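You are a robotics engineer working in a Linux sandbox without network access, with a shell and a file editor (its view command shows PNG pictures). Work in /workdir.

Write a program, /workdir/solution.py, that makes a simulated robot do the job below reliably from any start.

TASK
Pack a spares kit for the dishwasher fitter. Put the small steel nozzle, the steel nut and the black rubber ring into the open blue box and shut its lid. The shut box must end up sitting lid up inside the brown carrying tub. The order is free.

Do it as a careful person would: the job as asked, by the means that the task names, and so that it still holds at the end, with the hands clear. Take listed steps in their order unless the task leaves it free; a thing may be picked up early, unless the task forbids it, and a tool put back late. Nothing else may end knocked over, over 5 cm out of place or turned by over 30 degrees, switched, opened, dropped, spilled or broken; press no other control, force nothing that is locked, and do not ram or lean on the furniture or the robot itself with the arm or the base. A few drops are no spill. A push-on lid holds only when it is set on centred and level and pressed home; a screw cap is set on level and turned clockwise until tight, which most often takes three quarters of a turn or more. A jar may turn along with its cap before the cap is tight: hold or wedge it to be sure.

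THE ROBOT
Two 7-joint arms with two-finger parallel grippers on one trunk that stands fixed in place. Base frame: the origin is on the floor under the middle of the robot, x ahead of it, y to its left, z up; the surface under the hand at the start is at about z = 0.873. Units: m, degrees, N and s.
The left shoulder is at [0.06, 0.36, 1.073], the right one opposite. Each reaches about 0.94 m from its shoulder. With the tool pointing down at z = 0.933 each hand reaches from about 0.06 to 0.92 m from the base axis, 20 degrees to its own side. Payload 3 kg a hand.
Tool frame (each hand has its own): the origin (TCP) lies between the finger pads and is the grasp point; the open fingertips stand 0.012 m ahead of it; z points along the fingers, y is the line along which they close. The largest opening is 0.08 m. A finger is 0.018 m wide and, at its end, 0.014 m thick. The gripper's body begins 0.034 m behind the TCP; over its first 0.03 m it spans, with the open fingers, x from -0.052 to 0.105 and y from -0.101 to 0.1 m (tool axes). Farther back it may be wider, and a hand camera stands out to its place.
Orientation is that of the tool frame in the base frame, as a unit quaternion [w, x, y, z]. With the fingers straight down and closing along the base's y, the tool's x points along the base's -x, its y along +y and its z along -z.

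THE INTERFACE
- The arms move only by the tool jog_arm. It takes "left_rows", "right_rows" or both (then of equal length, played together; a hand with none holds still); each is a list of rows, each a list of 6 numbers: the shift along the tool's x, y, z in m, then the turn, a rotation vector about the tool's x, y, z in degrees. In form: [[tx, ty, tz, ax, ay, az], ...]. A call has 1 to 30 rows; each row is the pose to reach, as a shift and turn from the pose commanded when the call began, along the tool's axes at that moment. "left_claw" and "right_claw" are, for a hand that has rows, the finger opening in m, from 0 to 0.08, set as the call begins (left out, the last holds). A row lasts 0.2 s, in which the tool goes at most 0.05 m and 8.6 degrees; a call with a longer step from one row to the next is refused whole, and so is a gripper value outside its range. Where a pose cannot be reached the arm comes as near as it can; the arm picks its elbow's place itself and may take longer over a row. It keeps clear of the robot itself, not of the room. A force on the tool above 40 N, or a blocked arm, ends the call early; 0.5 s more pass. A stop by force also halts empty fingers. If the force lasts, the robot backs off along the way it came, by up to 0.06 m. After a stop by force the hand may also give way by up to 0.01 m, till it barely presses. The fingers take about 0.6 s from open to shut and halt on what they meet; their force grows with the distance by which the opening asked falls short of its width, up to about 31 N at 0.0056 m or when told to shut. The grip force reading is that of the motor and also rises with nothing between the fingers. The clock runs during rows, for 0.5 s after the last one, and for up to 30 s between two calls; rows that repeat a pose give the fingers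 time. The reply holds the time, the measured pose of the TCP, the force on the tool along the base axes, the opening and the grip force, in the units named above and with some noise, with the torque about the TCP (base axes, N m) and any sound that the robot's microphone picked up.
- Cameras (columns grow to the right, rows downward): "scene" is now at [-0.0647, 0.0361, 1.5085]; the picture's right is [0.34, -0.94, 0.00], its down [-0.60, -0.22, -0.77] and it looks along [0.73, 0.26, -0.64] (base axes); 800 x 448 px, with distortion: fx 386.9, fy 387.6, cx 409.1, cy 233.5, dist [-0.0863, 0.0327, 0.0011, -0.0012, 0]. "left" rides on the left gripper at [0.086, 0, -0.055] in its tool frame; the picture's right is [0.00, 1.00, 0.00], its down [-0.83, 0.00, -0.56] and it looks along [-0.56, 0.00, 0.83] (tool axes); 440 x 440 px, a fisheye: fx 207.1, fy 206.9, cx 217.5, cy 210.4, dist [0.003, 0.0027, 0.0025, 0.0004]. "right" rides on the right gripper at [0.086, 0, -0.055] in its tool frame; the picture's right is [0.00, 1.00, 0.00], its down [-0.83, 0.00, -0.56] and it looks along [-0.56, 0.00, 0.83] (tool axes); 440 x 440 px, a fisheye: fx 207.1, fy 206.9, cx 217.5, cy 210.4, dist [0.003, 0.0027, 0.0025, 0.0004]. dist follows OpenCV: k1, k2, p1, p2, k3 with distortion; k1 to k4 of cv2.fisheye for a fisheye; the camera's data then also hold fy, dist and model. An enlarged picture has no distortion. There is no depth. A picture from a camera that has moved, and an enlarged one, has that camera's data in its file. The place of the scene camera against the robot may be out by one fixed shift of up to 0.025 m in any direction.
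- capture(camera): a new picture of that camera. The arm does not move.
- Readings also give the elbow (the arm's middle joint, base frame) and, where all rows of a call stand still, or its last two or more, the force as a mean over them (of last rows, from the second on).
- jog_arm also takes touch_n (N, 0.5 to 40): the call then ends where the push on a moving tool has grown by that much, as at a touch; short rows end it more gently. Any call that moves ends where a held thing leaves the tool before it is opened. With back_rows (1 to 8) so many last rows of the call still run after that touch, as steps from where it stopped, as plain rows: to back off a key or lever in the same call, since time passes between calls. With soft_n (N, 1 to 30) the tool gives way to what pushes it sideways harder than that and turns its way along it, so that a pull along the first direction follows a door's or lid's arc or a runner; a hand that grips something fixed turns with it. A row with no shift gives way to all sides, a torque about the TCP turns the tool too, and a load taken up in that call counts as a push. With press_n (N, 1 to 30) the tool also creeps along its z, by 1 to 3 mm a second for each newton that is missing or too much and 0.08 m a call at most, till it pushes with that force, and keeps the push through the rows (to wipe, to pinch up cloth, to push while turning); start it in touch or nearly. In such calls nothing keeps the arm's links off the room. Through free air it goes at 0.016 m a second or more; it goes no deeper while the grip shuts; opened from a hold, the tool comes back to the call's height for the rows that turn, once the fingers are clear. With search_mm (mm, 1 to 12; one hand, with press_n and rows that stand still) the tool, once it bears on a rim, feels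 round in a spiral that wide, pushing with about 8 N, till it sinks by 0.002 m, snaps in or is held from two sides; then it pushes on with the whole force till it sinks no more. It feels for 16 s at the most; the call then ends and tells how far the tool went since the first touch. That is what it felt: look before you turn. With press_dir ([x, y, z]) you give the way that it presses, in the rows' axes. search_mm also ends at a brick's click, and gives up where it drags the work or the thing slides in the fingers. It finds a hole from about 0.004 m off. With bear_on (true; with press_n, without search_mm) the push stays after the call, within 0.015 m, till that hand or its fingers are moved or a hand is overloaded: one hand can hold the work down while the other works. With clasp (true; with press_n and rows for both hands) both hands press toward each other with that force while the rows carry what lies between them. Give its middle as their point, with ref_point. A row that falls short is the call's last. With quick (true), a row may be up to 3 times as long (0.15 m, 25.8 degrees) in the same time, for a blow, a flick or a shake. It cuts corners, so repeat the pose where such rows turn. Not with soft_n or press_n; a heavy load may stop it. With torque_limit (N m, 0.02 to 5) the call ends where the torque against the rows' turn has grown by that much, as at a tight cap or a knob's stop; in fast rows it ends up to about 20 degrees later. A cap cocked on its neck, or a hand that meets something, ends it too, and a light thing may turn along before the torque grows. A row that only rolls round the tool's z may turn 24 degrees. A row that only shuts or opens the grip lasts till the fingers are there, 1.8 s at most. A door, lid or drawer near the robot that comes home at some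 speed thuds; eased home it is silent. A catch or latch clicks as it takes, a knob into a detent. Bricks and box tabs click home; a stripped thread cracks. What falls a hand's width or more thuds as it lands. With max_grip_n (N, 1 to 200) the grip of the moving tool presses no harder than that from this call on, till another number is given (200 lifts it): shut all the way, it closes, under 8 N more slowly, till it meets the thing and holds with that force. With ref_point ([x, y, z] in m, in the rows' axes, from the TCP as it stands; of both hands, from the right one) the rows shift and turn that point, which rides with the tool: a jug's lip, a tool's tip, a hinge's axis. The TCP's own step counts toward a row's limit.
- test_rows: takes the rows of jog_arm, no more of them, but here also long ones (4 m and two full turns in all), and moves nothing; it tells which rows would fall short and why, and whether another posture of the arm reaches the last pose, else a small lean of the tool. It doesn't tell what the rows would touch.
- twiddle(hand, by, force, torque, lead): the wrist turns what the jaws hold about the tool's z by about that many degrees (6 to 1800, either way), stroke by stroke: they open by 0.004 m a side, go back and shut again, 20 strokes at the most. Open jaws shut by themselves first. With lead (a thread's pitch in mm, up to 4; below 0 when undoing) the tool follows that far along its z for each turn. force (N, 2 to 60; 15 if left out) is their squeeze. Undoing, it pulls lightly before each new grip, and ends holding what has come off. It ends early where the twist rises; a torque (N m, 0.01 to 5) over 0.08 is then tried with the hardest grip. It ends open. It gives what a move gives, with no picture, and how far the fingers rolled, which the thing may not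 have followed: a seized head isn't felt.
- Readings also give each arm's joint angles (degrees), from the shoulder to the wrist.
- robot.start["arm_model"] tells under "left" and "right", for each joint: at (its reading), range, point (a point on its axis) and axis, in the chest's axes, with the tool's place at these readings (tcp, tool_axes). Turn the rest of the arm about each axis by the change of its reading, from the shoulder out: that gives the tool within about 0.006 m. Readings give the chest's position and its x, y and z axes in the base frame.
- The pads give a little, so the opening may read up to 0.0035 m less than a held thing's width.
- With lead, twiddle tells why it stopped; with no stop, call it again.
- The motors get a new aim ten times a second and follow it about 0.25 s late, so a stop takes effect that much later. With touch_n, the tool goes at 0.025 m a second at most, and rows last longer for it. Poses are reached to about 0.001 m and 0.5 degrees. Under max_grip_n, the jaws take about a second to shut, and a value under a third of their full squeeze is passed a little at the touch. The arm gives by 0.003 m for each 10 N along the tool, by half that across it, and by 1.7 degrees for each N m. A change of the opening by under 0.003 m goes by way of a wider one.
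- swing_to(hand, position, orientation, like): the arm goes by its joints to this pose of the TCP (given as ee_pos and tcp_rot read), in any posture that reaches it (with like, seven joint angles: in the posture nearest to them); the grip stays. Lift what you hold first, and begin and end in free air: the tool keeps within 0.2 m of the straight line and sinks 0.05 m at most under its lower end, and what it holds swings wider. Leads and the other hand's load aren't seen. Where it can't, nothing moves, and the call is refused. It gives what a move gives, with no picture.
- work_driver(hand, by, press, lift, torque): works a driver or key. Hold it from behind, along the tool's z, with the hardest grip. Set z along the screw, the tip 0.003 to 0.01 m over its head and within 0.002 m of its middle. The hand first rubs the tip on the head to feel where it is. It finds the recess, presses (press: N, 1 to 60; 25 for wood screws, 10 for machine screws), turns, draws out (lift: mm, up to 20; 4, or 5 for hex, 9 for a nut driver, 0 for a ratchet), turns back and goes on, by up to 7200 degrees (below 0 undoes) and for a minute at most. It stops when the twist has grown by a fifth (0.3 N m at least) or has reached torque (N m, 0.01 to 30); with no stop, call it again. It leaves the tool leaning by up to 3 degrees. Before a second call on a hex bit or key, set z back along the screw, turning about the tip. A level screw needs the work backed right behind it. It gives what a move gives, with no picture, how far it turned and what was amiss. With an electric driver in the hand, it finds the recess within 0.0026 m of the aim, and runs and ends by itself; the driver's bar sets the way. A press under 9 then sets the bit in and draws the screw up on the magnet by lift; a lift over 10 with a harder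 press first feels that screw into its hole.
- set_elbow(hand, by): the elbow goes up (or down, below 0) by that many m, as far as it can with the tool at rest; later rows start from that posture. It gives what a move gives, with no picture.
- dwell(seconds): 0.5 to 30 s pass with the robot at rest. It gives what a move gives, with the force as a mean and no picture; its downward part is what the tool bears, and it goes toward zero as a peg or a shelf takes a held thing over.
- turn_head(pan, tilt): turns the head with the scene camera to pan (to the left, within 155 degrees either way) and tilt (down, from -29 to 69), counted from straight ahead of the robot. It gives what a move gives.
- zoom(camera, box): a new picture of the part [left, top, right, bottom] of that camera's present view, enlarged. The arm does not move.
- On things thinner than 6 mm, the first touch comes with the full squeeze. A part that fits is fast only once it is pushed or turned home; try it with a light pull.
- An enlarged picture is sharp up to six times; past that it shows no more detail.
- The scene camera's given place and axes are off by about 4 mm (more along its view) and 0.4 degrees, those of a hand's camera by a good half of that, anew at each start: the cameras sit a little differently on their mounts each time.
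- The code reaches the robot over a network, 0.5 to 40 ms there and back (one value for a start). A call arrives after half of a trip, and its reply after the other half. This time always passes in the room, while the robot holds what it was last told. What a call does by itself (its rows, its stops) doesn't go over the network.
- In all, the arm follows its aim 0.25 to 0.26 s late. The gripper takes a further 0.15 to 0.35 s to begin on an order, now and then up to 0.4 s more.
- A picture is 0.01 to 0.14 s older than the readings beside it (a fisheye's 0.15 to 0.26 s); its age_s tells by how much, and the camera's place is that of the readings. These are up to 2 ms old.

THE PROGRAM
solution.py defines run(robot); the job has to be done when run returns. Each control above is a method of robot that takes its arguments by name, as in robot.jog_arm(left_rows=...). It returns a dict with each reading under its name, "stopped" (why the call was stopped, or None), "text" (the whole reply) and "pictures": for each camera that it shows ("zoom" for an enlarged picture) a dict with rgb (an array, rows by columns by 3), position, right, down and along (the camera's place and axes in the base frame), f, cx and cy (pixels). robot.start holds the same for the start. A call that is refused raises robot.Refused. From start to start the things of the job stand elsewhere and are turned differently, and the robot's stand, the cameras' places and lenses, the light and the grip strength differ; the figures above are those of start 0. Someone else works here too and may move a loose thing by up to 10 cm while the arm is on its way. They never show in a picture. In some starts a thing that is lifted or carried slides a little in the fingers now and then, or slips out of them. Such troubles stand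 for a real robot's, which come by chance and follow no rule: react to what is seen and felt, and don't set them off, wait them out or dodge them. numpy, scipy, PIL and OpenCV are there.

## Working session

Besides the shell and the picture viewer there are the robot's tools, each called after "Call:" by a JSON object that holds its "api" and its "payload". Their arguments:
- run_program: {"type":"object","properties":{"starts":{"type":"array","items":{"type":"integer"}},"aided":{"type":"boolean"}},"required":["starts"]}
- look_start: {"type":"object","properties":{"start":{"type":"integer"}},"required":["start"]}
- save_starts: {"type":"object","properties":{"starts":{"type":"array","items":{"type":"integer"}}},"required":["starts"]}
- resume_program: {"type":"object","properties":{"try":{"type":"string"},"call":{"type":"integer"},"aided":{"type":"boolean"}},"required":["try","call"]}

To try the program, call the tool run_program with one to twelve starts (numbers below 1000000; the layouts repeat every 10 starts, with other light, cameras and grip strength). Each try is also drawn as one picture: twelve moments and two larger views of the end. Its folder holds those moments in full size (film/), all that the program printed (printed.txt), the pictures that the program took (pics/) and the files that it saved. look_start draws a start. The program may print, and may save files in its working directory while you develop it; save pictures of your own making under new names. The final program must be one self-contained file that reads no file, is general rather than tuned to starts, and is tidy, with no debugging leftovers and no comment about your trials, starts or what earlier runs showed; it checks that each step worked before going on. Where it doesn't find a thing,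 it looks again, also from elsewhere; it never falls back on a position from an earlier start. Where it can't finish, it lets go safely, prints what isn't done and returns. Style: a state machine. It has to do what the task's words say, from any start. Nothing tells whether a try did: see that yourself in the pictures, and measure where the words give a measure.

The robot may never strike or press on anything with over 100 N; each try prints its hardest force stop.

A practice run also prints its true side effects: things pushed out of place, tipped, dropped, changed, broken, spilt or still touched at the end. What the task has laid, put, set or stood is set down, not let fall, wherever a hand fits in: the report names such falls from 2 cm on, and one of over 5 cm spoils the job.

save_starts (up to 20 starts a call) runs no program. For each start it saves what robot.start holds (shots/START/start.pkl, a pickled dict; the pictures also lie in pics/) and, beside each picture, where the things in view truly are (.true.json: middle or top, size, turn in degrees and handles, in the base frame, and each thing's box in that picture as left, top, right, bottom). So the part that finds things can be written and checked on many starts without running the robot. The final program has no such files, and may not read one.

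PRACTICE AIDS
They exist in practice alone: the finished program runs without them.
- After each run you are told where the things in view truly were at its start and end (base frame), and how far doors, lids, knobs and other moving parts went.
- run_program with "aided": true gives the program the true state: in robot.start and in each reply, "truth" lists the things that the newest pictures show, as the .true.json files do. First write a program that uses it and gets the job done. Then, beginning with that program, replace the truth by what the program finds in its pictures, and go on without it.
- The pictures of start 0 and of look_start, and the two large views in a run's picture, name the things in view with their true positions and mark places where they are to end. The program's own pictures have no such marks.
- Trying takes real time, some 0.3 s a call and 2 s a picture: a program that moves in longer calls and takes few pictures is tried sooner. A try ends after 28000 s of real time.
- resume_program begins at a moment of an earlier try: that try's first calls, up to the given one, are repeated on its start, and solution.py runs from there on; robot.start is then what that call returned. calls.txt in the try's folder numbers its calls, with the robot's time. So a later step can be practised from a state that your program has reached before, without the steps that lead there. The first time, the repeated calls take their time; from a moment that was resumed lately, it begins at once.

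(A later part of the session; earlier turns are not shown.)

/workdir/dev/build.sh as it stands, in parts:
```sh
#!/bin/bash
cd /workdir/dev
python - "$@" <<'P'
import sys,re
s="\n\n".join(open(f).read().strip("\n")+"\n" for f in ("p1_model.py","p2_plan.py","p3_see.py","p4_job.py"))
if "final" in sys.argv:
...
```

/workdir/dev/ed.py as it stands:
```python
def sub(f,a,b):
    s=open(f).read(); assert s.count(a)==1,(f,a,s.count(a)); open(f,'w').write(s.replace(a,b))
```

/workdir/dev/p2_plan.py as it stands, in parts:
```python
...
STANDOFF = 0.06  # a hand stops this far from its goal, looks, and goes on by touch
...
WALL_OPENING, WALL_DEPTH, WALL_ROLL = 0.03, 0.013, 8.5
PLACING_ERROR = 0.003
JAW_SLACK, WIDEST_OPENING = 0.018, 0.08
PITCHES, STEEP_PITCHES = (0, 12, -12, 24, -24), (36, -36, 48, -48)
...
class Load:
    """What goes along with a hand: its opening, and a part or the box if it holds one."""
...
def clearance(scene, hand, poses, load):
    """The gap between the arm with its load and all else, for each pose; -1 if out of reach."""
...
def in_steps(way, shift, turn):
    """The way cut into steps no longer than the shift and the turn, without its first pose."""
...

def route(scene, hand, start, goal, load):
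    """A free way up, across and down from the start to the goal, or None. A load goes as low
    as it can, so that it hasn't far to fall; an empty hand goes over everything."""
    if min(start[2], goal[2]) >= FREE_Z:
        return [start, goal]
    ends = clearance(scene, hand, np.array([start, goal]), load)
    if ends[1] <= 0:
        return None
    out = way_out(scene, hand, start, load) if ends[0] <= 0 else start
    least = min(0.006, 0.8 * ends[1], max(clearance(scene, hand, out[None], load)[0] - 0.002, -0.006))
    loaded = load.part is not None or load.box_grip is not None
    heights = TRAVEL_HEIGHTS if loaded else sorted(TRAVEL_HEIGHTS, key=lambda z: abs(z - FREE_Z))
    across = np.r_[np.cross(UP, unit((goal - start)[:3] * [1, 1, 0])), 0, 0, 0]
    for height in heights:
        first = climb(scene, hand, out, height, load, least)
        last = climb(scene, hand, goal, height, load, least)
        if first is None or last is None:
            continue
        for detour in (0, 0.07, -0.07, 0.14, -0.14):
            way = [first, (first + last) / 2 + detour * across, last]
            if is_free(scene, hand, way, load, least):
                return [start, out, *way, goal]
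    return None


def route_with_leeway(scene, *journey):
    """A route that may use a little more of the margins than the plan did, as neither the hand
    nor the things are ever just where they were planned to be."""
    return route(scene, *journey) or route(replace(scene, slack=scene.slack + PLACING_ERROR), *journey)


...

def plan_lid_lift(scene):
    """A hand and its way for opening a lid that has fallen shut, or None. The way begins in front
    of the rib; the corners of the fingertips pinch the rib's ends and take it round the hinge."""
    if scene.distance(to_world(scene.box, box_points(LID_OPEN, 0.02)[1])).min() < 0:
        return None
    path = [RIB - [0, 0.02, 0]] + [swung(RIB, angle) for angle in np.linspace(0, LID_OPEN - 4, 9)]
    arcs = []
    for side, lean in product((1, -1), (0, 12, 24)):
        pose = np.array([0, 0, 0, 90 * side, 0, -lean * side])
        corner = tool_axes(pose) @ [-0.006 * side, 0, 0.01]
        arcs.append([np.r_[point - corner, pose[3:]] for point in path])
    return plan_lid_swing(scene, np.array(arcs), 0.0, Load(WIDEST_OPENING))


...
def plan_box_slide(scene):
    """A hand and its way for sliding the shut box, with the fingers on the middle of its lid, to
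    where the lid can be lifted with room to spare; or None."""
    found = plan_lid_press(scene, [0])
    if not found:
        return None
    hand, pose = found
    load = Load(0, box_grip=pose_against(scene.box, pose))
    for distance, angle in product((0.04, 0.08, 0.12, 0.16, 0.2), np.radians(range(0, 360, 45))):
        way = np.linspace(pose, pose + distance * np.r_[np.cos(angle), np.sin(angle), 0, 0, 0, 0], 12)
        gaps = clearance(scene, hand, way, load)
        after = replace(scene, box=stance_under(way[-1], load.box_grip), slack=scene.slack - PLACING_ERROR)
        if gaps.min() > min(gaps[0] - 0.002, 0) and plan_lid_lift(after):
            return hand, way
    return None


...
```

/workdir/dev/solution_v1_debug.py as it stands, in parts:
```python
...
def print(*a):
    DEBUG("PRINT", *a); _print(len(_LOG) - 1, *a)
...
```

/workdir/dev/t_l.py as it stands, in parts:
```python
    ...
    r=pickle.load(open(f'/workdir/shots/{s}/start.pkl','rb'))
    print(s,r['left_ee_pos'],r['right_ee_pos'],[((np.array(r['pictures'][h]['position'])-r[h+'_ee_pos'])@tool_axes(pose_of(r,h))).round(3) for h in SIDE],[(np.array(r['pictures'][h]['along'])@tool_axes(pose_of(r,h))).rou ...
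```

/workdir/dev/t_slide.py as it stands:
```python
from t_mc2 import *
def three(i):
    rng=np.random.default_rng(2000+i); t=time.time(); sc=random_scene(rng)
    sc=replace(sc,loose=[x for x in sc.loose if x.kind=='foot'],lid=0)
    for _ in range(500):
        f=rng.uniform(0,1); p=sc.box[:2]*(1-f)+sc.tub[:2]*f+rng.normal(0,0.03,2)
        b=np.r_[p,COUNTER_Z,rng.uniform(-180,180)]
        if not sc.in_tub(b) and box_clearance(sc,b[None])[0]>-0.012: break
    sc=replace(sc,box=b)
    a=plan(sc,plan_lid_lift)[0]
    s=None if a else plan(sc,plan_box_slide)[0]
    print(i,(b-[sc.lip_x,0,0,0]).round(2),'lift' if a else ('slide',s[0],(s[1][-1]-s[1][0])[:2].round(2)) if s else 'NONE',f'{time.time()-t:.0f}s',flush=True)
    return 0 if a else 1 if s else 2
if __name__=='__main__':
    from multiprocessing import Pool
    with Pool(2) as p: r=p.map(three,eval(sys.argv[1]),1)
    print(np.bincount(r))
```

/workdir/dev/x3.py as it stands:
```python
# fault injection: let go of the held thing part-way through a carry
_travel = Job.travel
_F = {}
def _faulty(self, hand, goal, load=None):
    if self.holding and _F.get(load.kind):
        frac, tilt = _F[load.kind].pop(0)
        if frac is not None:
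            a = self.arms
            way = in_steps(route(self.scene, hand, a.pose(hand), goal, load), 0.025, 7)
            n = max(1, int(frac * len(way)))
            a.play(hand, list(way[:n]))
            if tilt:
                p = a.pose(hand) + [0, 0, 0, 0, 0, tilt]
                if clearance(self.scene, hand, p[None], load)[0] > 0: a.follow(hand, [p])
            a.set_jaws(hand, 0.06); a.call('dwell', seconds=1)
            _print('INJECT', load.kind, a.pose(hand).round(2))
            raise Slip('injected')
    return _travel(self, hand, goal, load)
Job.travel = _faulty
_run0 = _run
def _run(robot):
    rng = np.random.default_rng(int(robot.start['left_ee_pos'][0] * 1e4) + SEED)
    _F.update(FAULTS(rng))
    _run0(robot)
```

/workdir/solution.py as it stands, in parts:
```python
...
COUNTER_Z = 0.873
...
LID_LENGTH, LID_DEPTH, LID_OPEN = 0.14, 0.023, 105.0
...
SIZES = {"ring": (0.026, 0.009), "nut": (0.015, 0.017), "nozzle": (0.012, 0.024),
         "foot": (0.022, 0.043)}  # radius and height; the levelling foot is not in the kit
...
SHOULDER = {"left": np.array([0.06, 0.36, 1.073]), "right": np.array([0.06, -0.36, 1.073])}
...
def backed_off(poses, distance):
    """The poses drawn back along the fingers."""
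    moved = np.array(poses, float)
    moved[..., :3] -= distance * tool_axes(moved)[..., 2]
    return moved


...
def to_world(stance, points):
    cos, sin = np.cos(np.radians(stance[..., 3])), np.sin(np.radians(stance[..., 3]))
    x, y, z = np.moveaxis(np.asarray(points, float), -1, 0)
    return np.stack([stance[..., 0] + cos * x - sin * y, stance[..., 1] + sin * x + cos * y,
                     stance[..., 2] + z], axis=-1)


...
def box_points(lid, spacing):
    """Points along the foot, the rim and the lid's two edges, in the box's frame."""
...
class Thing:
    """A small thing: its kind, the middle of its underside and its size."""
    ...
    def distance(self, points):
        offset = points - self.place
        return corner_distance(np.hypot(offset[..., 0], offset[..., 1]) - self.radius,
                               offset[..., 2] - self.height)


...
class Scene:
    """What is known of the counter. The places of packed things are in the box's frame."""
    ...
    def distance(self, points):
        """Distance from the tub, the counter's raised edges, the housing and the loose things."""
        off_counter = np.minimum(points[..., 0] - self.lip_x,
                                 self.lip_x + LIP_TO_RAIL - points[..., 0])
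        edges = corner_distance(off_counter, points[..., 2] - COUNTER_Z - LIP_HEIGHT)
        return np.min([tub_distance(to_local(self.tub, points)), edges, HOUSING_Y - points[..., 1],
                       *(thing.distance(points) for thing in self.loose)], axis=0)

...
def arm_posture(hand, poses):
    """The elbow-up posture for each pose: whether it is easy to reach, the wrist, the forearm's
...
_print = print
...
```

```bash
cd /workdir/dev; python - <<'E'
import sys; sys.path.insert(0,'.')
from ed import sub
sub('p2_plan.py','''def plan_lid_lift(scene):
    """A hand and its way for opening a lid that has fallen shut, or None. The way begins in front
    of the rib; the corners of the fingertips pinch the rib's ends and take it round the hinge."""
    if scene.distance(to_world(scene.box, box_points(LID_OPEN, 0.02)[1])).min() < 0:''','''def plan_lid_lift(scene, room=0.008):
    """A hand and its way for opening a lid that has fallen shut, or None. The way begins in front
    of the rib; the corners of the fingertips pinch the rib's ends and take it round the hinge."""
    if scene.distance(to_world(scene.box, box_points(LID_OPEN, 0.02)[1])).min() + scene.slack < room:''')
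sub('p2_plan.py','''and plan_lid_lift(after):''','''and plan_lid_lift(after, 0.025):''')
E
timeout 570 python t_slide.py "range(0,120)" | grep -v "lift\|slide"
cat > t_r80.py <<'E'
import sys,pickle; sys.path.insert(0,'/workdir'); import os; os.chdir('/tmp')
from solution import *
import solution as S
np.set_printoptions(suppress=True,linewidth=200,precision=3)
T=lambda k,x,y: Thing(k,np.array([x,y,COUNTER_Z]),*SIZES[k])
ring=T('ring',.448,-.269)
sc=Scene(0.394,np.array([.652,.352,.873,94.1]),np.array([.613,-.081,.873,150.5]),loose=[T('nut',.415,-.211),T('nozzle',.51,.024)])
load=Load(0.052,ring)
goal=backed_off(np.array([0.583,-0.053,0.890,-94.5,0,0]),STANDOFF)
for st in ([.441,-.27,.946,-30,0,0],[.448,-.268,.944,-30,-.05,-.25],[.448,-.269,.946,-30,0,0]):
  for slack in (0,.003,.006):
    s=replace(sc,slack=slack); st=np.array(st)
    w=route(s,'left',st,goal,load)
    S._print(slack,clearance(s,'left',np.array([st,goal]),load), None if w is None else np.round(w,3).tolist())
    if w: 
        p=in_steps(w,0.012,5); S._print(clearance(s,'left',p,load).round(3), np.linalg.norm(arm_posture('left',p)[1]-SHOULDER['left'],axis=1).round(3))
E
./build.sh; python t_r80.py
```

```text
[76 44]
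0 [0.011 0.028] [[0.441, -0.27, 0.946, -30.0, 0.0, 0.0], [0.441, -0.27, 0.946, -30.0, 0.0, 0.0], [0.441, -0.27, 1.063, -30.0, 0.0, 0.0], [0.395, -0.085, 1.063, -62.25, 0.0, 0.0], [0.583, -0.053, 1.063, -94.5, 0.0, 0.0], [0.583, -0.053, 0.95, -94.5, 0.0, 0.0]]
[0.008 0.009 0.012 0.011 0.012 0.015 0.021 0.03  0.04  0.05  0.047 0.044 0.042 0.04  0.034 0.027 0.021 0.017 0.016 0.019 0.023 0.028 0.034 0.04  0.048 0.056 0.048 0.04  0.033 0.027 0.024 0.023 0.025
 0.03  0.036 0.041 0.047 0.054 0.063 0.069 0.072 0.077 0.07  0.065 0.06  0.055 0.052 0.049 0.044 0.037 0.032 0.028] [0.655 0.656 0.658 0.661 0.663 0.665 0.668 0.671 0.674 0.678 0.667 0.656 0.645 0.634 0.623 0.613 0.602 0.591 0.581 0.57  0.56  0.55  0.539 0.529 0.519 0.508 0.514 0.519 0.525 0.53  0.536 0.542 0.548
 0.555 0.561 0.568 0.575 0.582 0.589 0.596 0.604 0.611 0.607 0.604 0.601 0.598 0.595 0.593 0.59  0.588 0.586 0.584]
0.003 [0.014 0.031] [[0.441, -0.27, 0.946, -30.0, 0.0, 0.0], [0.441, -0.27, 0.946, -30.0, 0.0, 0.0], [0.441, -0.27, 1.063, -30.0, 0.0, 0.0], [0.395, -0.085, 1.063, -62.25, 0.0, 0.0], [0.583, -0.053, 1.063, -94.5, 0.0, 0.0], [0.583, -0.053, 0.95, -94.5, 0.0, 0.0]]
[0.011 0.012 0.015 0.014 0.015 0.018 0.024 0.033 0.043 0.053 0.05  0.047 0.045 0.043 0.037 0.03  0.024 0.02  0.019 0.022 0.026 0.031 0.037 0.043 0.051 0.059 0.051 0.043 0.036 0.03  0.027 0.026 0.028
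 0.033 0.039 0.044 0.05  0.057 0.066 0.072 0.075 0.08  0.073 0.068 0.063 0.058 0.055 0.052 0.047 0.04  0.035 0.031] [0.655 0.656 0.658 0.661 0.663 0.665 0.668 0.671 0.674 0.678 0.667 0.656 0.645 0.634 0.623 0.613 0.602 0.591 0.581 0.57  0.56  0.55  0.539 0.529 0.519 0.508 0.514 0.519 0.525 0.53  0.536 0.542 0.548
 0.555 0.561 0.568 0.575 0.582 0.589 0.596 0.604 0.611 0.607 0.604 0.601 0.598 0.595 0.593 0.59  0.588 0.586 0.584]
0.006 [0.017 0.034] [[0.441, -0.27, 0.946, -30.0, 0.0, 0.0], [0.441, -0.27, 0.946, -30.0, 0.0, 0.0], [0.441, -0.27, 1.063, -30.0, 0.0, 0.0], [0.395, -0.085, 1.063, -62.25, 0.0, 0.0], [0.583, -0.053, 1.063, -94.5, 0.0, 0.0], [0.583, -0.053, 0.95, -94.5, 0.0, 0.0]]
[0.014 0.015 0.018 0.017 0.018 0.021 0.027 0.036 0.046 0.056 0.053 0.05  0.048 0.046 0.04  0.033 0.027 0.023 0.022 0.025 0.029 0.034 0.04  0.046 0.054 0.062 0.054 0.046 0.039 0.033 0.03  0.029 0.031
 0.036 0.042 0.047 0.053 0.06  0.069 0.075 0.078 0.083 0.076 0.071 0.066 0.061 0.058 0.055 0.05  0.043 0.038 0.034] [0.655 0.656 0.658 0.661 0.663 0.665 0.668 0.671 0.674 0.678 0.667 0.656 0.645 0.634 0.623 0.613 0.602 0.591 0.581 0.57  0.56  0.55  0.539 0.529 0.519 0.508 0.514 0.519 0.525 0.53  0.536 0.542 0.548
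 0.555 0.561 0.568 0.575 0.582 0.589 0.596 0.604 0.611 0.607 0.604 0.601 0.598 0.595 0.593 0.59  0.588 0.586 0.584]
0 [0.006 0.028] None
0.003 [0.009 0.031] [[0.448, -0.268, 0.944, -30.0, -0.05, -0.25], [0.448, -0.268, 0.944, -30.0, -0.05, -0.25], [0.448, -0.268, 1.063, -30.0, -0.05, -0.25], [0.397, -0.086, 1.063, -62.25, -0.025, -0.125], [0.583, -0.053, 1.063, -94.5, 0.0, 0.0], [0.583, -0.053, 0.95, -94.5, 0.0, 0.0]]
[0.006 0.006 0.009 0.009 0.01  0.013 0.02  0.029 0.04  0.051 0.048 0.046 0.044 0.04  0.033 0.026 0.02  0.017 0.016 0.019 0.023 0.028 0.034 0.041 0.048 0.057 0.049 0.041 0.034 0.029 0.026 0.026 0.028
 0.032 0.039 0.043 0.05  0.057 0.066 0.071 0.075 0.08  0.073 0.068 0.063 0.058 0.055 0.052 0.047 0.04  0.035 0.031] [0.655 0.657 0.659 0.661 0.664 0.666 0.669 0.672 0.675 0.678 0.668 0.657 0.646 0.635 0.625 0.614 0.603 0.593 0.582 0.572 0.561 0.551 0.541 0.53  0.52  0.51  0.515 0.52  0.526 0.531 0.537 0.543 0.549
 0.556 0.562 0.569 0.575 0.582 0.589 0.596 0.604 0.611 0.607 0.604 0.601 0.598 0.595 0.593 0.59  0.588 0.586 0.584]
0.006 [0.012 0.034] [[0.448, -0.268, 0.944, -30.0, -0.05, -0.25], [0.448, -0.268, 0.944, -30.0, -0.05, -0.25], [0.448, -0.268, 1.063, -30.0, -0.05, -0.25], [0.397, -0.086, 1.063, -62.25, -0.025, -0.125], [0.583, -0.053, 1.063, -94.5, 0.0, 0.0], [0.583, -0.053, 0.95, -94.5, 0.0, 0.0]]
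[0.009 0.009 0.012 0.012 0.013 0.016 0.023 0.032 0.043 0.054 0.051 0.049 0.047 0.043 0.036 0.029 0.023 0.02  0.019 0.022 0.026 0.031 0.037 0.044 0.051 0.06  0.052 0.044 0.037 0.032 0.029 0.029 0.031
 0.035 0.042 0.046 0.053 0.06  0.069 0.074 0.078 0.083 0.076 0.071 0.066 0.061 0.058 0.055 0.05  0.043 0.038 0.034] [0.655 0.657 0.659 0.661 0.664 0.666 0.669 0.672 0.675 0.678 0.668 0.657 0.646 0.635 0.625 0.614 0.603 0.593 0.582 0.572 0.561 0.551 0.541 0.53  0.52  0.51  0.515 0.52  0.526 0.531 0.537 0.543 0.549
 0.556 0.562 0.569 0.575 0.582 0.589 0.596 0.604 0.611 0.607 0.604 0.601 0.598 0.595 0.593 0.59  0.588 0.586 0.584]
0 [0.006 0.028] None
0.003 [0.009 0.031] [[0.448, -0.269, 0.946, -30.0, 0.0, 0.0], [0.448, -0.269, 0.946, -30.0, 0.0, 0.0], [0.448, -0.269, 1.063, -30.0, 0.0, 0.0], [0.397, -0.087, 1.063, -62.25, 0.0, 0.0], [0.583, -0.053, 1.063, -94.5, 0.0, 0.0], [0.583, -0.053, 0.95, -94.5, 0.0, 0.0]]
[0.007 0.007 0.011 0.01  0.011 0.014 0.021 0.03  0.041 0.051 0.049 0.046 0.044 0.04  0.033 0.027 0.021 0.017 0.016 0.019 0.023 0.028 0.034 0.04  0.048 0.057 0.048 0.04  0.034 0.028 0.025 0.025 0.028
 0.032 0.038 0.043 0.049 0.057 0.065 0.071 0.075 0.08  0.073 0.068 0.063 0.058 0.055 0.052 0.047 0.04  0.035 0.031] [0.657 0.659 0.661 0.663 0.666 0.668 0.671 0.674 0.677 0.68  0.669 0.658 0.648 0.637 0.626 0.615 0.605 0.594 0.584 0.573 0.563 0.552 0.542 0.531 0.521 0.511 0.516 0.521 0.527 0.532 0.538 0.544 0.55
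 0.556 0.562 0.569 0.576 0.582 0.589 0.596 0.604 0.611 0.607 0.604 0.601 0.598 0.595 0.593 0.59  0.588 0.586 0.584]
0.006 [0.012 0.034] [[0.448, -0.269, 0.946, -30.0, 0.0, 0.0], [0.448, -0.269, 0.946, -30.0, 0.0, 0.0], [0.448, -0.269, 1.063, -30.0, 0.0, 0.0], [0.397, -0.087, 1.063, -62.25, 0.0, 0.0], [0.583, -0.053, 1.063, -94.5, 0.0, 0.0], [0.583, -0.053, 0.95, -94.5, 0.0, 0.0]]
[0.01  0.01  0.014 0.013 0.014 0.017 0.024 0.033 0.044 0.054 0.052 0.049 0.047 0.043 0.036 0.03  0.024 0.02  0.019 0.022 0.026 0.031 0.037 0.043 0.051 0.06  0.051 0.043 0.037 0.031 0.028 0.028 0.031
 0.035 0.041 0.046 0.052 0.06  0.068 0.074 0.078 0.083 0.076 0.071 0.066 0.061 0.058 0.055 0.05  0.043 0.038 0.034] [0.657 0.659 0.661 0.663 0.666 0.668 0.671 0.674 0.677 0.68  0.669 0.658 0.648 0.637 0.626 0.615 0.605 0.594 0.584 0.573 0.563 0.552 0.542 0.531 0.521 0.511 0.516 0.521 0.527 0.532 0.538 0.544 0.55
 0.556 0.562 0.569 0.576 0.582 0.589 0.596 0.604 0.611 0.607 0.604 0.601 0.598 0.595 0.593 0.59  0.588 0.586 0.584]
```

```bash
cd /workdir/dev; python - <<'E'
import sys; sys.path.insert(0,'.')
from ed import sub
sub('p2_plan.py','''def route(scene, hand, start, goal, load):''','''def route(scene, hand, start, goal, load, spare=0.006):''')
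sub('p2_plan.py','''    least = min(0.006, 0.8 * ends[1],''','''    least = min(spare, 0.8 * ends[1],''')
sub('p2_plan.py','''    return route(scene, *journey) or route(replace(scene, slack=scene.slack + PLACING_ERROR), *journey)''','''    roomier = replace(scene, slack=scene.slack + PLACING_ERROR)
    return route(scene, *journey) or route(roomier, *journey) or route(roomier, *journey, spare=0.0)''')
E
cat > f_c.py <<'E'
SEED = 7
def FAULTS(rng): return {'box': [(rng.uniform(0.15, 0.85), 0)]}
E
./build.sh x3.py f_c.py
```

```text
(no output)
```

Call:
{"api": "run_program", "payload": {"starts": [62,63,65,66,67,68,69,72,77,78,79,83], "aided": true}}

```text
start 62: the program crashed; ended at 0 s after 0 calls; force stops 0; side effects: none; picture: runs/046_start62/film.png
truly, at the start (base frame, m): rinse nozzle middle [0.47, 0.05, 0.885], turned -171.0 degrees; lunch box middle [0.718, -0.005, 0.894], turned -68.0 degrees; wash arm nut middle [0.538, -0.097, 0.881], turned 72.0 degrees; drain seal middle [0.632, -0.299, 0.876], turned 143.0 degrees; clearing tub middle [0.666, 0.424, 0.938], turned -74.0 degrees; lunch box lid middle [0.821, 0.038, 0.983], turned to 105.0 degrees (shut 0.0, open 105.0); levelling foot middle [0.774, -0.227, 0.894], turned -90.0 degrees
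truly, at the end (base frame, m): rinse nozzle middle [0.47, 0.05, 0.885], turned -171.0 degrees; lunch box middle [0.718, -0.005, 0.894], turned -68.0 degrees; wash arm nut middle [0.538, -0.097, 0.881], turned 72.0 degrees; drain seal middle [0.632, -0.299, 0.876], turned 143.0 degrees; clearing tub middle [0.666, 0.424, 0.938], turned -74.0 degrees; lunch box lid middle [0.821, 0.038, 0.983], turned to 105.0 degrees (shut 0.0, open 105.0); levelling foot middle [0.774, -0.227, 0.894], turned -90.0 degrees
truly, parts that move: lunch box lid turns from 0 (shut) to 105 (open) degrees: 105 at the start, 105 to 105 on the way, 105 at the end
cpu 0 pics 0
Traceback (most recent call last):
  File "solution.py", line 1708, in run
    try: _run(robot)
         ~~~~^^^^^^^
  File "solution.py", line 1736, in _run
    _run0(robot)
    ~~~~~^^^^^^^
  File "solution.py", line 1679, in run
    Job(robot).run()
    ~~~~~~~~~~~~~~^^
  File "solution.py", line 1228, in run
    state = state()
  File "solution.py", line 1247, in survey
    self.go(hand, np.array([x, y, 1.24, 0, 0, 0]))
    ~~~~~~~^^^^^^^^^^^^^^^^^^^^^^^^^^^^^^^^^^^^^^^
  File "solution.py", line 1550, in go
    self.travel(other, REST[other])
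    ~~~~~~~~~~~^^^^^^^^^^^^^^^^^^^^
  File "solution.py", line 1730, in _faulty
    return _travel(self, hand, goal, load)
  File "solution.py", line 1560, in travel
    way = route_with_leeway(self.scene, hand, start, goal, load)
  File "solution.py", line 463, in route_with_leeway
    roomier = replace(scene, slack=scene.slack + PLACING_ERROR)
                                   ^^^^^^^^^^^
AttributeError: 'NoneType' object has no attribute 'slack'

start 63: the program crashed; ended at 0 s after 0 calls; force stops 0; side effects: none; picture: runs/046_start63/film.png
truly, at the start (base frame, m): rinse nozzle middle [0.388, -0.007, 0.885], turned -129.0 degrees; lunch box middle [0.685, -0.115, 0.894], turned 44.0 degrees; wash arm nut middle [0.453, -0.111, 0.881], turned 1.0 degrees; drain seal middle [0.586, -0.39, 0.876], turned 72.0 degrees; clearing tub middle [0.555, 0.333, 0.938], turned -107.0 degrees; lunch box lid middle [0.607, -0.034, 0.983], turned to 105.0 degrees (shut 0.0, open 105.0)
truly, at the end (base frame, m): rinse nozzle middle [0.388, -0.007, 0.885], turned -129.0 degrees; lunch box middle [0.685, -0.115, 0.894], turned 44.0 degrees; wash arm nut middle [0.453, -0.111, 0.881], turned 1.0 degrees; drain seal middle [0.586, -0.39, 0.876], turned 72.0 degrees; clearing tub middle [0.555, 0.333, 0.938], turned -107.0 degrees; lunch box lid middle [0.607, -0.034, 0.983], turned to 105.0 degrees (shut 0.0, open 105.0)
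truly, parts that move: lunch box lid turns from 0 (shut) to 105 (open) degrees: 105 at the start, 105 to 105 on the way, 105 at the end
cpu 0 pics 0
Traceback (most recent call last):
  File "solution.py", line 1708, in run
    try: _run(robot)
         ~~~~^^^^^^^
  File "solution.py", line 1736, in _run
    _run0(robot)
    ~~~~~^^^^^^^
  File "solution.py", line 1679, in run
    Job(robot).run()
    ~~~~~~~~~~~~~~^^
  File "solution.py", line 1228, in run
    state = state()
  File "solution.py", line 1247, in survey
    self.go(hand, np.array([x, y, 1.24, 0, 0, 0]))
    ~~~~~~~^^^^^^^^^^^^^^^^^^^^^^^^^^^^^^^^^^^^^^^
  File "solution.py", line 1550, in go
    self.travel(other, REST[other])
    ~~~~~~~~~~~^^^^^^^^^^^^^^^^^^^^
  File "solution.py", line 1730, in _faulty
    return _travel(self, hand, goal, load)
  File "solution.py", line 1560, in travel
    way = route_with_leeway(self.scene, hand, start, goal, load)
  File "solution.py", line 463, in route_with_leeway
    roomier = replace(scene, slack=scene.slack + PLACING_ERROR)
                                   ^^^^^^^^^^^
AttributeError: 'NoneType' object has no attribute 'slack'

start 65: the program crashed; ended at 0 s after 0 calls; force stops 0; side effects: none; picture: runs/046_start65/film.png
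truly, at the start (base frame, m): rinse nozzle middle [0.53, -0.303, 0.885], turned 146.0 degrees; lunch box middle [0.764, -0.236, 0.894], turned 103.0 degrees; wash arm nut middle [0.487, -0.205, 0.881], turned -70.0 degrees; drain seal middle [0.591, -0.456, 0.876], turned -135.0 degrees; clearing tub middle [0.585, 0.318, 0.938], turned -105.0 degrees; lunch box lid middle [0.655, -0.261, 0.983], turned to 105.0 degrees (shut 0.0, open 105.0)
truly, at the end (base frame, m): rinse nozzle middle [0.53, -0.303, 0.885], turned 146.0 degrees; lunch box middle [0.764, -0.236, 0.894], turned 103.0 degrees; wash arm nut middle [0.487, -0.205, 0.881], turned -70.0 degrees; drain seal middle [0.591, -0.456, 0.876], turned -135.0 degrees; clearing tub middle [0.585, 0.318, 0.938], turned -105.0 degrees; lunch box lid middle [0.655, -0.261, 0.983], turned to 105.0 degrees (shut 0.0, open 105.0)
truly, parts that move: lunch box lid turns from 0 (shut) to 105 (open) degrees: 105 at the start, 105 to 105 on the way, 105 at the end
cpu 0 pics 0
Traceback (most recent call last):
  File "solution.py", line 1708, in run
    try: _run(robot)
         ~~~~^^^^^^^
  File "solution.py", line 1736, in _run
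    _run0(robot)
    ~~~~~^^^^^^^
  File "solution.py", line 1679, in run
    Job(robot).run()
    ~~~~~~~~~~~~~~^^
  File "solution.py", line 1228, in run
    state = state()
  File "solution.py", line 1247, in survey
    self.go(hand, np.array([x, y, 1.24, 0, 0, 0]))
    ~~~~~~~^^^^^^^^^^^^^^^^^^^^^^^^^^^^^^^^^^^^^^^
  File "solution.py", line 1550, in go
    self.travel(other, REST[other])
    ~~~~~~~~~~~^^^^^^^^^^^^^^^^^^^^
  File "solution.py", line 1730, in _faulty
    return _travel(self, hand, goal, load)
  File "solution.py", line 1560, in travel
    way = route_with_leeway(self.scene, hand, start, goal, load)
  File "solution.py", line 463, in route_with_leeway
    roomier = replace(scene, slack=scene.slack + PLACING_ERROR)
                                   ^^^^^^^^^^^
AttributeError: 'NoneType' object has no attribute 'slack'

start 66: the program crashed; ended at 0 s after 0 calls; force stops 0; side effects: none; picture: runs/046_start66/film.png
truly, at the start (base frame, m): rinse nozzle middle [0.574, -0.425, 0.885], turned 12.0 degrees; lunch box middle [0.685, -0.26, 0.894], turned 84.0 degrees; wash arm nut middle [0.441, -0.189, 0.881], turned 0.0 degrees; drain seal middle [0.807, -0.416, 0.876], turned -78.0 degrees; clearing tub middle [0.655, 0.159, 0.938], turned 86.0 degrees; lunch box lid middle [0.574, -0.248, 0.983], turned to 105.0 degrees (shut 0.0, open 105.0)
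truly, at the end (base frame, m): rinse nozzle middle [0.574, -0.425, 0.885], turned 12.0 degrees; lunch box middle [0.685, -0.26, 0.894], turned 84.0 degrees; wash arm nut middle [0.441, -0.189, 0.881], turned 0.0 degrees; drain seal middle [0.807, -0.416, 0.876], turned -78.0 degrees; clearing tub middle [0.655, 0.159, 0.938], turned 86.0 degrees; lunch box lid middle [0.574, -0.248, 0.983], turned to 105.0 degrees (shut 0.0, open 105.0)
truly, parts that move: lunch box lid turns from 0 (shut) to 105 (open) degrees: 105 at the start, 105 to 105 on the way, 105 at the end
cpu 0 pics 0
Traceback (most recent call last):
  File "solution.py", line 1708, in run
    try: _run(robot)
         ~~~~^^^^^^^
  File "solution.py", line 1736, in _run
    _run0(robot)
    ~~~~~^^^^^^^
  File "solution.py", line 1679, in run
    Job(robot).run()
    ~~~~~~~~~~~~~~^^
  File "solution.py", line 1228, in run
    state = state()
  File "solution.py", line 1247, in survey
    self.go(hand, np.array([x, y, 1.24, 0, 0, 0]))
    ~~~~~~~^^^^^^^^^^^^^^^^^^^^^^^^^^^^^^^^^^^^^^^
  File "solution.py", line 1550, in go
    self.travel(other, REST[other])
    ~~~~~~~~~~~^^^^^^^^^^^^^^^^^^^^
  File "solution.py", line 1730, in _faulty
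    return _travel(self, hand, goal, load)
  File "solution.py", line 1560, in travel
    way = route_with_leeway(self.scene, hand, start, goal, load)
  File "solution.py", line 463, in route_with_leeway
    roomier = replace(scene, slack=scene.slack + PLACING_ERROR)
                                   ^^^^^^^^^^^
AttributeError: 'NoneType' object has no attribute 'slack'

start 67: the program crashed; ended at 0 s after 0 calls; force stops 0; side effects: none; picture: runs/046_start67/film.png
truly, at the start (base frame, m): rinse nozzle middle [0.558, -0.194, 0.885], turned -77.0 degrees; lunch box middle [0.761, -0.211, 0.894], turned 177.0 degrees; wash arm nut middle [0.414, -0.145, 0.881], turned -167.0 degrees; drain seal middle [0.57, -0.423, 0.876], turned 85.0 degrees; clearing tub middle [0.624, 0.155, 0.938], turned -8.0 degrees; lunch box lid middle [0.756, -0.323, 0.983], turned to 105.0 degrees (shut 0.0, open 105.0)
truly, at the end (base frame, m): rinse nozzle middle [0.558, -0.194, 0.885], turned -77.0 degrees; lunch box middle [0.761, -0.211, 0.894], turned 177.0 degrees; wash arm nut middle [0.414, -0.145, 0.881], turned -167.0 degrees; drain seal middle [0.57, -0.423, 0.876], turned 85.0 degrees; clearing tub middle [0.624, 0.155, 0.938], turned -8.0 degrees; lunch box lid middle [0.756, -0.323, 0.983], turned to 105.0 degrees (shut 0.0, open 105.0)
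truly, parts that move: lunch box lid turns from 0 (shut) to 105 (open) degrees: 105 at the start, 105 to 105 on the way, 105 at the end
cpu 0 pics 0
Traceback (most recent call last):
  File "solution.py", line 1708, in run
    try: _run(robot)
         ~~~~^^^^^^^
  File "solution.py", line 1736, in _run
    _run0(robot)
    ~~~~~^^^^^^^
  File "solution.py", line 1679, in run
    Job(robot).run()
    ~~~~~~~~~~~~~~^^
  File "solution.py", line 1228, in run
    state = state()
  File "solution.py", line 1247, in survey
    self.go(hand, np.array([x, y, 1.24, 0, 0, 0]))
    ~~~~~~~^^^^^^^^^^^^^^^^^^^^^^^^^^^^^^^^^^^^^^^
  File "solution.py", line 1550, in go
    self.travel(other, REST[other])
    ~~~~~~~~~~~^^^^^^^^^^^^^^^^^^^^
  File "solution.py", line 1730, in _faulty
    return _travel(self, hand, goal, load)
  File "solution.py", line 1560, in travel
    way = route_with_leeway(self.scene, hand, start, goal, load)
  File "solution.py", line 463, in route_with_leeway
    roomier = replace(scene, slack=scene.slack + PLACING_ERROR)
                                   ^^^^^^^^^^^
AttributeError: 'NoneType' object has no attribute 'slack'

start 68: the program crashed; ended at 0 s after 0 calls; force stops 0; side effects: none; picture: runs/046_start68/film.png
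truly, at the start (base frame, m): rinse nozzle middle [0.439, -0.297, 0.885], turned -9.0 degrees; lunch box middle [0.632, -0.222, 0.894], turned 78.0 degrees; wash arm nut middle [0.626, -0.466, 0.881], turned -144.0 degrees; drain seal middle [0.792, -0.39, 0.876], turned 177.0 degrees; clearing tub middle [0.69, 0.2, 0.938], turned -98.0 degrees; lunch box lid middle [0.522, -0.2, 0.983], turned to 105.0 degrees (shut 0.0, open 105.0)
truly, at the end (base frame, m): rinse nozzle middle [0.439, -0.297, 0.885], turned -9.0 degrees; lunch box middle [0.632, -0.222, 0.894], turned 78.0 degrees; wash arm nut middle [0.626, -0.466, 0.881], turned -144.0 degrees; drain seal middle [0.792, -0.39, 0.876], turned 177.0 degrees; clearing tub middle [0.69, 0.2, 0.938], turned -98.0 degrees; lunch box lid middle [0.522, -0.2, 0.983], turned to 105.0 degrees (shut 0.0, open 105.0)
truly, parts that move: lunch box lid turns from 0 (shut) to 105 (open) degrees: 105 at the start, 105 to 105 on the way, 105 at the end
cpu 0 pics 0
Traceback (most recent call last):
  File "solution.py", line 1708, in run
    try: _run(robot)
         ~~~~^^^^^^^
  File "solution.py", line 1736, in _run
    _run0(robot)
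    ~~~~~^^^^^^^
  File "solution.py", line 1679, in run
    Job(robot).run()
    ~~~~~~~~~~~~~~^^
  File "solution.py", line 1228, in run
    state = state()
  File "solution.py", line 1247, in survey
    self.go(hand, np.array([x, y, 1.24, 0, 0, 0]))
    ~~~~~~~^^^^^^^^^^^^^^^^^^^^^^^^^^^^^^^^^^^^^^^
  File "solution.py", line 1550, in go
    self.travel(other, REST[other])
    ~~~~~~~~~~~^^^^^^^^^^^^^^^^^^^^
  File "solution.py", line 1730, in _faulty
    return _travel(self, hand, goal, load)
  File "solution.py", line 1560, in travel
    way = route_with_leeway(self.scene, hand, start, goal, load)
  File "solution.py", line 463, in route_with_leeway
    roomier = replace(scene, slack=scene.slack + PLACING_ERROR)
                                   ^^^^^^^^^^^
AttributeError: 'NoneType' object has no attribute 'slack'

start 69: the program crashed; ended at 0 s after 0 calls; force stops 0; side effects: none; picture: runs/046_start69/film.png
truly, at the start (base frame, m): rinse nozzle middle [0.468, -0.004, 0.885], turned -125.0 degrees; lunch box middle [0.668, -0.237, 0.894], turned -145.0 degrees; wash arm nut middle [0.474, -0.185, 0.881], turned 169.0 degrees; drain seal middle [0.543, -0.45, 0.876], turned -25.0 degrees; clearing tub middle [0.537, 0.293, 0.938], turned -89.0 degrees; lunch box lid middle [0.733, -0.328, 0.983], turned to 105.0 degrees (shut 0.0, open 105.0)
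truly, at the end (base frame, m): rinse nozzle middle [0.468, -0.004, 0.885], turned -125.0 degrees; lunch box middle [0.668, -0.237, 0.894], turned -145.0 degrees; wash arm nut middle [0.474, -0.185, 0.881], turned 169.0 degrees; drain seal middle [0.543, -0.45, 0.876], turned -25.0 degrees; clearing tub middle [0.537, 0.293, 0.938], turned -89.0 degrees; lunch box lid middle [0.733, -0.328, 0.983], turned to 105.0 degrees (shut 0.0, open 105.0)
truly, parts that move: lunch box lid turns from 0 (shut) to 105 (open) degrees: 105 at the start, 105 to 105 on the way, 105 at the end
cpu 0 pics 0
Traceback (most recent call last):
  File "solution.py", line 1708, in run
    try: _run(robot)
         ~~~~^^^^^^^
  File "solution.py", line 1736, in _run
    _run0(robot)
    ~~~~~^^^^^^^
  File "solution.py", line 1679, in run
    Job(robot).run()
    ~~~~~~~~~~~~~~^^
  File "solution.py", line 1228, in run
    state = state()
  File "solution.py", line 1247, in survey
    self.go(hand, np.array([x, y, 1.24, 0, 0, 0]))
    ~~~~~~~^^^^^^^^^^^^^^^^^^^^^^^^^^^^^^^^^^^^^^^
  File "solution.py", line 1550, in go
    self.travel(other, REST[other])
    ~~~~~~~~~~~^^^^^^^^^^^^^^^^^^^^
  File "solution.py", line 1730, in _faulty
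    return _travel(self, hand, goal, load)
  File "solution.py", line 1560, in travel
    way = route_with_leeway(self.scene, hand, start, goal, load)
  File "solution.py", line 463, in route_with_leeway
    roomier = replace(scene, slack=scene.slack + PLACING_ERROR)
                                   ^^^^^^^^^^^
AttributeError: 'NoneType' object has no attribute 'slack'

start 72: the program crashed; ended at 0 s after 0 calls; force stops 0; side effects: none; picture: runs/046_start72/film.png
truly, at the start (base frame, m): rinse nozzle middle [0.47, 0.05, 0.885], turned -171.0 degrees; lunch box middle [0.718, -0.005, 0.894], turned -68.0 degrees; wash arm nut middle [0.538, -0.097, 0.881], turned 72.0 degrees; drain seal middle [0.632, -0.299, 0.876], turned 143.0 degrees; clearing tub middle [0.666, 0.424, 0.938], turned -74.0 degrees; lunch box lid middle [0.821, 0.037, 0.983], turned to 105.0 degrees (shut 0.0, open 105.0)
truly, at the end (base frame, m): rinse nozzle middle [0.47, 0.05, 0.885], turned -171.0 degrees; lunch box middle [0.718, -0.005, 0.894], turned -68.0 degrees; wash arm nut middle [0.538, -0.097, 0.881], turned 72.0 degrees; drain seal middle [0.632, -0.299, 0.876], turned 143.0 degrees; clearing tub middle [0.666, 0.424, 0.938], turned -74.0 degrees; lunch box lid middle [0.821, 0.037, 0.983], turned to 105.0 degrees (shut 0.0, open 105.0)
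truly, parts that move: lunch box lid turns from 0 (shut) to 105 (open) degrees: 105 at the start, 105 to 105 on the way, 105 at the end
cpu 0 pics 0
Traceback (most recent call last):
  File "solution.py", line 1708, in run
    try: _run(robot)
         ~~~~^^^^^^^
  File "solution.py", line 1736, in _run
    _run0(robot)
    ~~~~~^^^^^^^
  File "solution.py", line 1679, in run
    Job(robot).run()
    ~~~~~~~~~~~~~~^^
  File "solution.py", line 1228, in run
    state = state()
  File "solution.py", line 1247, in survey
    self.go(hand, np.array([x, y, 1.24, 0, 0, 0]))
    ~~~~~~~^^^^^^^^^^^^^^^^^^^^^^^^^^^^^^^^^^^^^^^
  File "solution.py", line 1550, in go
    self.travel(other, REST[other])
    ~~~~~~~~~~~^^^^^^^^^^^^^^^^^^^^
  File "solution.py", line 1730, in _faulty
    return _travel(self, hand, goal, load)
  File "solution.py", line 1560, in travel
    way = route_with_leeway(self.scene, hand, start, goal, load)
  File "solution.py", line 463, in route_with_leeway
    roomier = replace(scene, slack=scene.slack + PLACING_ERROR)
                                   ^^^^^^^^^^^
AttributeError: 'NoneType' object has no attribute 'slack'

start 77: the program crashed; ended at 0 s after 0 calls; force stops 0; side effects: none; picture: runs/046_start77/film.png
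truly, at the start (base frame, m): rinse nozzle middle [0.558, -0.194, 0.885], turned -78.0 degrees; lunch box middle [0.761, -0.211, 0.894], turned 177.0 degrees; wash arm nut middle [0.414, -0.145, 0.881], turned -167.0 degrees; drain seal middle [0.57, -0.423, 0.876], turned 85.0 degrees; clearing tub middle [0.625, 0.155, 0.938], turned -8.0 degrees; lunch box lid middle [0.755, -0.323, 0.983], turned to 105.0 degrees (shut 0.0, open 105.0)
truly, at the end (base frame, m): rinse nozzle middle [0.558, -0.194, 0.885], turned -78.0 degrees; lunch box middle [0.761, -0.211, 0.894], turned 177.0 degrees; wash arm nut middle [0.414, -0.145, 0.881], turned -167.0 degrees; drain seal middle [0.57, -0.423, 0.876], turned 85.0 degrees; clearing tub middle [0.625, 0.155, 0.938], turned -8.0 degrees; lunch box lid middle [0.755, -0.323, 0.983], turned to 105.0 degrees (shut 0.0, open 105.0)
truly, parts that move: lunch box lid turns from 0 (shut) to 105 (open) degrees: 105 at the start, 105 to 105 on the way, 105 at the end
cpu 0 pics 0
Traceback (most recent call last):
  File "solution.py", line 1708, in run
    try: _run(robot)
         ~~~~^^^^^^^
  File "solution.py", line 1736, in _run
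    _run0(robot)
    ~~~~~^^^^^^^
  File "solution.py", line 1679, in run
    Job(robot).run()
    ~~~~~~~~~~~~~~^^
  File "solution.py", line 1228, in run
    state = state()
  File "solution.py", line 1247, in survey
    self.go(hand, np.array([x, y, 1.24, 0, 0, 0]))
    ~~~~~~~^^^^^^^^^^^^^^^^^^^^^^^^^^^^^^^^^^^^^^^
  File "solution.py", line 1550, in go
    self.travel(other, REST[other])
    ~~~~~~~~~~~^^^^^^^^^^^^^^^^^^^^
  File "solution.py", line 1730, in _faulty
    return _travel(self, hand, goal, load)
  File "solution.py", line 1560, in travel
    way = route_with_leeway(self.scene, hand, start, goal, load)
  File "solution.py", line 463, in route_with_leeway
    roomier = replace(scene, slack=scene.slack + PLACING_ERROR)
                                   ^^^^^^^^^^^
AttributeError: 'NoneType' object has no attribute 'slack'

start 78: the program crashed; ended at 0 s after 0 calls; force stops 0; side effects: none; picture: runs/046_start78/film.png
truly, at the start (base frame, m): rinse nozzle middle [0.439, -0.297, 0.885], turned -9.0 degrees; lunch box middle [0.632, -0.222, 0.894], turned 78.0 degrees; wash arm nut middle [0.626, -0.466, 0.881], turned -144.0 degrees; drain seal middle [0.792, -0.39, 0.876], turned 177.0 degrees; clearing tub middle [0.69, 0.2, 0.938], turned -98.0 degrees; lunch box lid middle [0.522, -0.2, 0.983], turned to 105.0 degrees (shut 0.0, open 105.0)
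truly, at the end (base frame, m): rinse nozzle middle [0.439, -0.297, 0.885], turned -9.0 degrees; lunch box middle [0.632, -0.222, 0.894], turned 78.0 degrees; wash arm nut middle [0.626, -0.466, 0.881], turned -144.0 degrees; drain seal middle [0.792, -0.39, 0.876], turned 177.0 degrees; clearing tub middle [0.69, 0.2, 0.938], turned -98.0 degrees; lunch box lid middle [0.522, -0.2, 0.983], turned to 105.0 degrees (shut 0.0, open 105.0)
truly, parts that move: lunch box lid turns from 0 (shut) to 105 (open) degrees: 105 at the start, 105 to 105 on the way, 105 at the end
cpu 0 pics 0
Traceback (most recent call last):
  File "solution.py", line 1708, in run
    try: _run(robot)
         ~~~~^^^^^^^
  File "solution.py", line 1736, in _run
    _run0(robot)
    ~~~~~^^^^^^^
  File "solution.py", line 1679, in run
    Job(robot).run()
    ~~~~~~~~~~~~~~^^
  File "solution.py", line 1228, in run
    state = state()
  File "solution.py", line 1247, in survey
    self.go(hand, np.array([x, y, 1.24, 0, 0, 0]))
    ~~~~~~~^^^^^^^^^^^^^^^^^^^^^^^^^^^^^^^^^^^^^^^
  File "solution.py", line 1550, in go
    self.travel(other, REST[other])
    ~~~~~~~~~~~^^^^^^^^^^^^^^^^^^^^
  File "solution.py", line 1730, in _faulty
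    return _travel(self, hand, goal, load)
  File "solution.py", line 1560, in travel
    way = route_with_leeway(self.scene, hand, start, goal, load)
  File "solution.py", line 463, in route_with_leeway
    roomier = replace(scene, slack=scene.slack + PLACING_ERROR)
                                   ^^^^^^^^^^^
AttributeError: 'NoneType' object has no attribute 'slack'

start 79: the program crashed; ended at 0 s after 0 calls; force stops 0; side effects: none; picture: runs/046_start79/film.png
truly, at the start (base frame, m): rinse nozzle middle [0.468, -0.004, 0.885], turned -125.0 degrees; lunch box middle [0.668, -0.237, 0.894], turned -145.0 degrees; wash arm nut middle [0.474, -0.185, 0.881], turned 169.0 degrees; drain seal middle [0.543, -0.45, 0.876], turned -25.0 degrees; clearing tub middle [0.537, 0.293, 0.938], turned -89.0 degrees; lunch box lid middle [0.733, -0.328, 0.983], turned to 105.0 degrees (shut 0.0, open 105.0)
truly, at the end (base frame, m): rinse nozzle middle [0.468, -0.004, 0.885], turned -125.0 degrees; lunch box middle [0.668, -0.237, 0.894], turned -145.0 degrees; wash arm nut middle [0.474, -0.185, 0.881], turned 169.0 degrees; drain seal middle [0.543, -0.45, 0.876], turned -25.0 degrees; clearing tub middle [0.537, 0.293, 0.938], turned -89.0 degrees; lunch box lid middle [0.733, -0.328, 0.983], turned to 105.0 degrees (shut 0.0, open 105.0)
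truly, parts that move: lunch box lid turns from 0 (shut) to 105 (open) degrees: 105 at the start, 105 to 105 on the way, 105 at the end
cpu 0 pics 0
Traceback (most recent call last):
  File "solution.py", line 1708, in run
    try: _run(robot)
         ~~~~^^^^^^^
  File "solution.py", line 1736, in _run
    _run0(robot)
    ~~~~~^^^^^^^
  File "solution.py", line 1679, in run
    Job(robot).run()
    ~~~~~~~~~~~~~~^^
  File "solution.py", line 1228, in run
    state = state()
  File "solution.py", line 1247, in survey
    self.go(hand, np.array([x, y, 1.24, 0, 0, 0]))
    ~~~~~~~^^^^^^^^^^^^^^^^^^^^^^^^^^^^^^^^^^^^^^^
  File "solution.py", line 1550, in go
    self.travel(other, REST[other])
    ~~~~~~~~~~~^^^^^^^^^^^^^^^^^^^^
  File "solution.py", line 1730, in _faulty
    return _travel(self, hand, goal, load)
  File "solution.py", line 1560, in travel
    way = route_with_leeway(self.scene, hand, start, goal, load)
  File "solution.py", line 463, in route_with_leeway
    roomier = replace(scene, slack=scene.slack + PLACING_ERROR)
                                   ^^^^^^^^^^^
AttributeError: 'NoneType' object has no attribute 'slack'

start 83: the program crashed; ended at 0 s after 0 calls; force stops 0; side effects: none; picture: runs/046_start83/film.png
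truly, at the start (base frame, m): rinse nozzle middle [0.388, -0.007, 0.885], turned -129.0 degrees; lunch box middle [0.685, -0.115, 0.894], turned 44.0 degrees; wash arm nut middle [0.453, -0.111, 0.881], turned 1.0 degrees; drain seal middle [0.586, -0.39, 0.876], turned 72.0 degrees; clearing tub middle [0.555, 0.333, 0.938], turned -107.0 degrees; lunch box lid middle [0.607, -0.035, 0.983], turned to 105.0 degrees (shut 0.0, open 105.0)
truly, at the end (base frame, m): rinse nozzle middle [0.388, -0.007, 0.885], turned -129.0 degrees; lunch box middle [0.685, -0.115, 0.894], turned 44.0 degrees; wash arm nut middle [0.453, -0.111, 0.881], turned 1.0 degrees; drain seal middle [0.586, -0.39, 0.876], turned 72.0 degrees; clearing tub middle [0.555, 0.333, 0.938], turned -107.0 degrees; lunch box lid middle [0.607, -0.035, 0.983], turned to 105.0 degrees (shut 0.0, open 105.0)
truly, parts that move: lunch box lid turns from 0 (shut) to 105 (open) degrees: 105 at the start, 105 to 105 on the way, 105 at the end
cpu 0 pics 0
Traceback (most recent call last):
  File "solution.py", line 1708, in run
    try: _run(robot)
         ~~~~^^^^^^^
  File "solution.py", line 1736, in _run
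    _run0(robot)
    ~~~~~^^^^^^^
  File "solution.py", line 1679, in run
    Job(robot).run()
    ~~~~~~~~~~~~~~^^
  File "solution.py", line 1228, in run
    state = state()
  File "solution.py", line 1247, in survey
    self.go(hand, np.array([x, y, 1.24, 0, 0, 0]))
    ~~~~~~~^^^^^^^^^^^^^^^^^^^^^^^^^^^^^^^^^^^^^^^
  File "solution.py", line 1550, in go
    self.travel(other, REST[other])
    ~~~~~~~~~~~^^^^^^^^^^^^^^^^^^^^
  File "solution.py", line 1730, in _faulty
    return _travel(self, hand, goal, load)
  File "solution.py", line 1560, in travel
    way = route_with_leeway(self.scene, hand, start, goal, load)
  File "solution.py", line 463, in route_with_leeway
    roomier = replace(scene, slack=scene.slack + PLACING_ERROR)
                                   ^^^^^^^^^^^
AttributeError: 'NoneType' object has no attribute 'slack'
```

```bash
cd /workdir/dev; python - <<'E'
import sys; sys.path.insert(0,'.')
from ed import sub
sub('p2_plan.py','''    roomier = replace(scene, slack=scene.slack + PLACING_ERROR)
    return route(scene, *journey) or route(roomier, *journey) or route(roomier, *journey, spare=0.0)''','''    way = route(scene, *journey)
    for spare in (SPARE_GAP, 0.0):
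        way = way or route(replace(scene, slack=scene.slack + PLACING_ERROR), *journey, spare)
    return way''')
sub('p2_plan.py','load, spare=0.006):','load, spare=SPARE_GAP):')
sub('p2_plan.py','PLACING_ERROR = 0.003\n','PLACING_ERROR, SPARE_GAP = 0.003, 0.006\n')
import pickle,glob,numpy as np
Z=[]
for f in sorted(glob.glob('/workdir/runs/04[34]_start*/log.pkl')):
    s=pickle.load(open(f,'rb'))[0][2]; Z.append(s['left_ee_pos']+s['right_ee_pos']+s['left_tcp_rot']+s['right_tcp_rot'])
Z=np.array(Z); print(Z.min(0),Z.max(0),sep='\n')
E
./build.sh x3.py f_c.py
```

```text
[ 4.6590e-01  1.6100e-02  1.2183e+00  3.9710e-01 -4.4660e-01  1.2146e+00
  0.0000e+00  0.0000e+00  1.0000e+00  0.0000e+00  0.0000e+00 -1.0000e-03
  1.0000e+00  0.0000e+00]
[ 0.618   0.2987  1.3241  0.6223 -0.1228  1.3206  0.      0.      1.
  0.      0.      0.      1.      0.    ]
```

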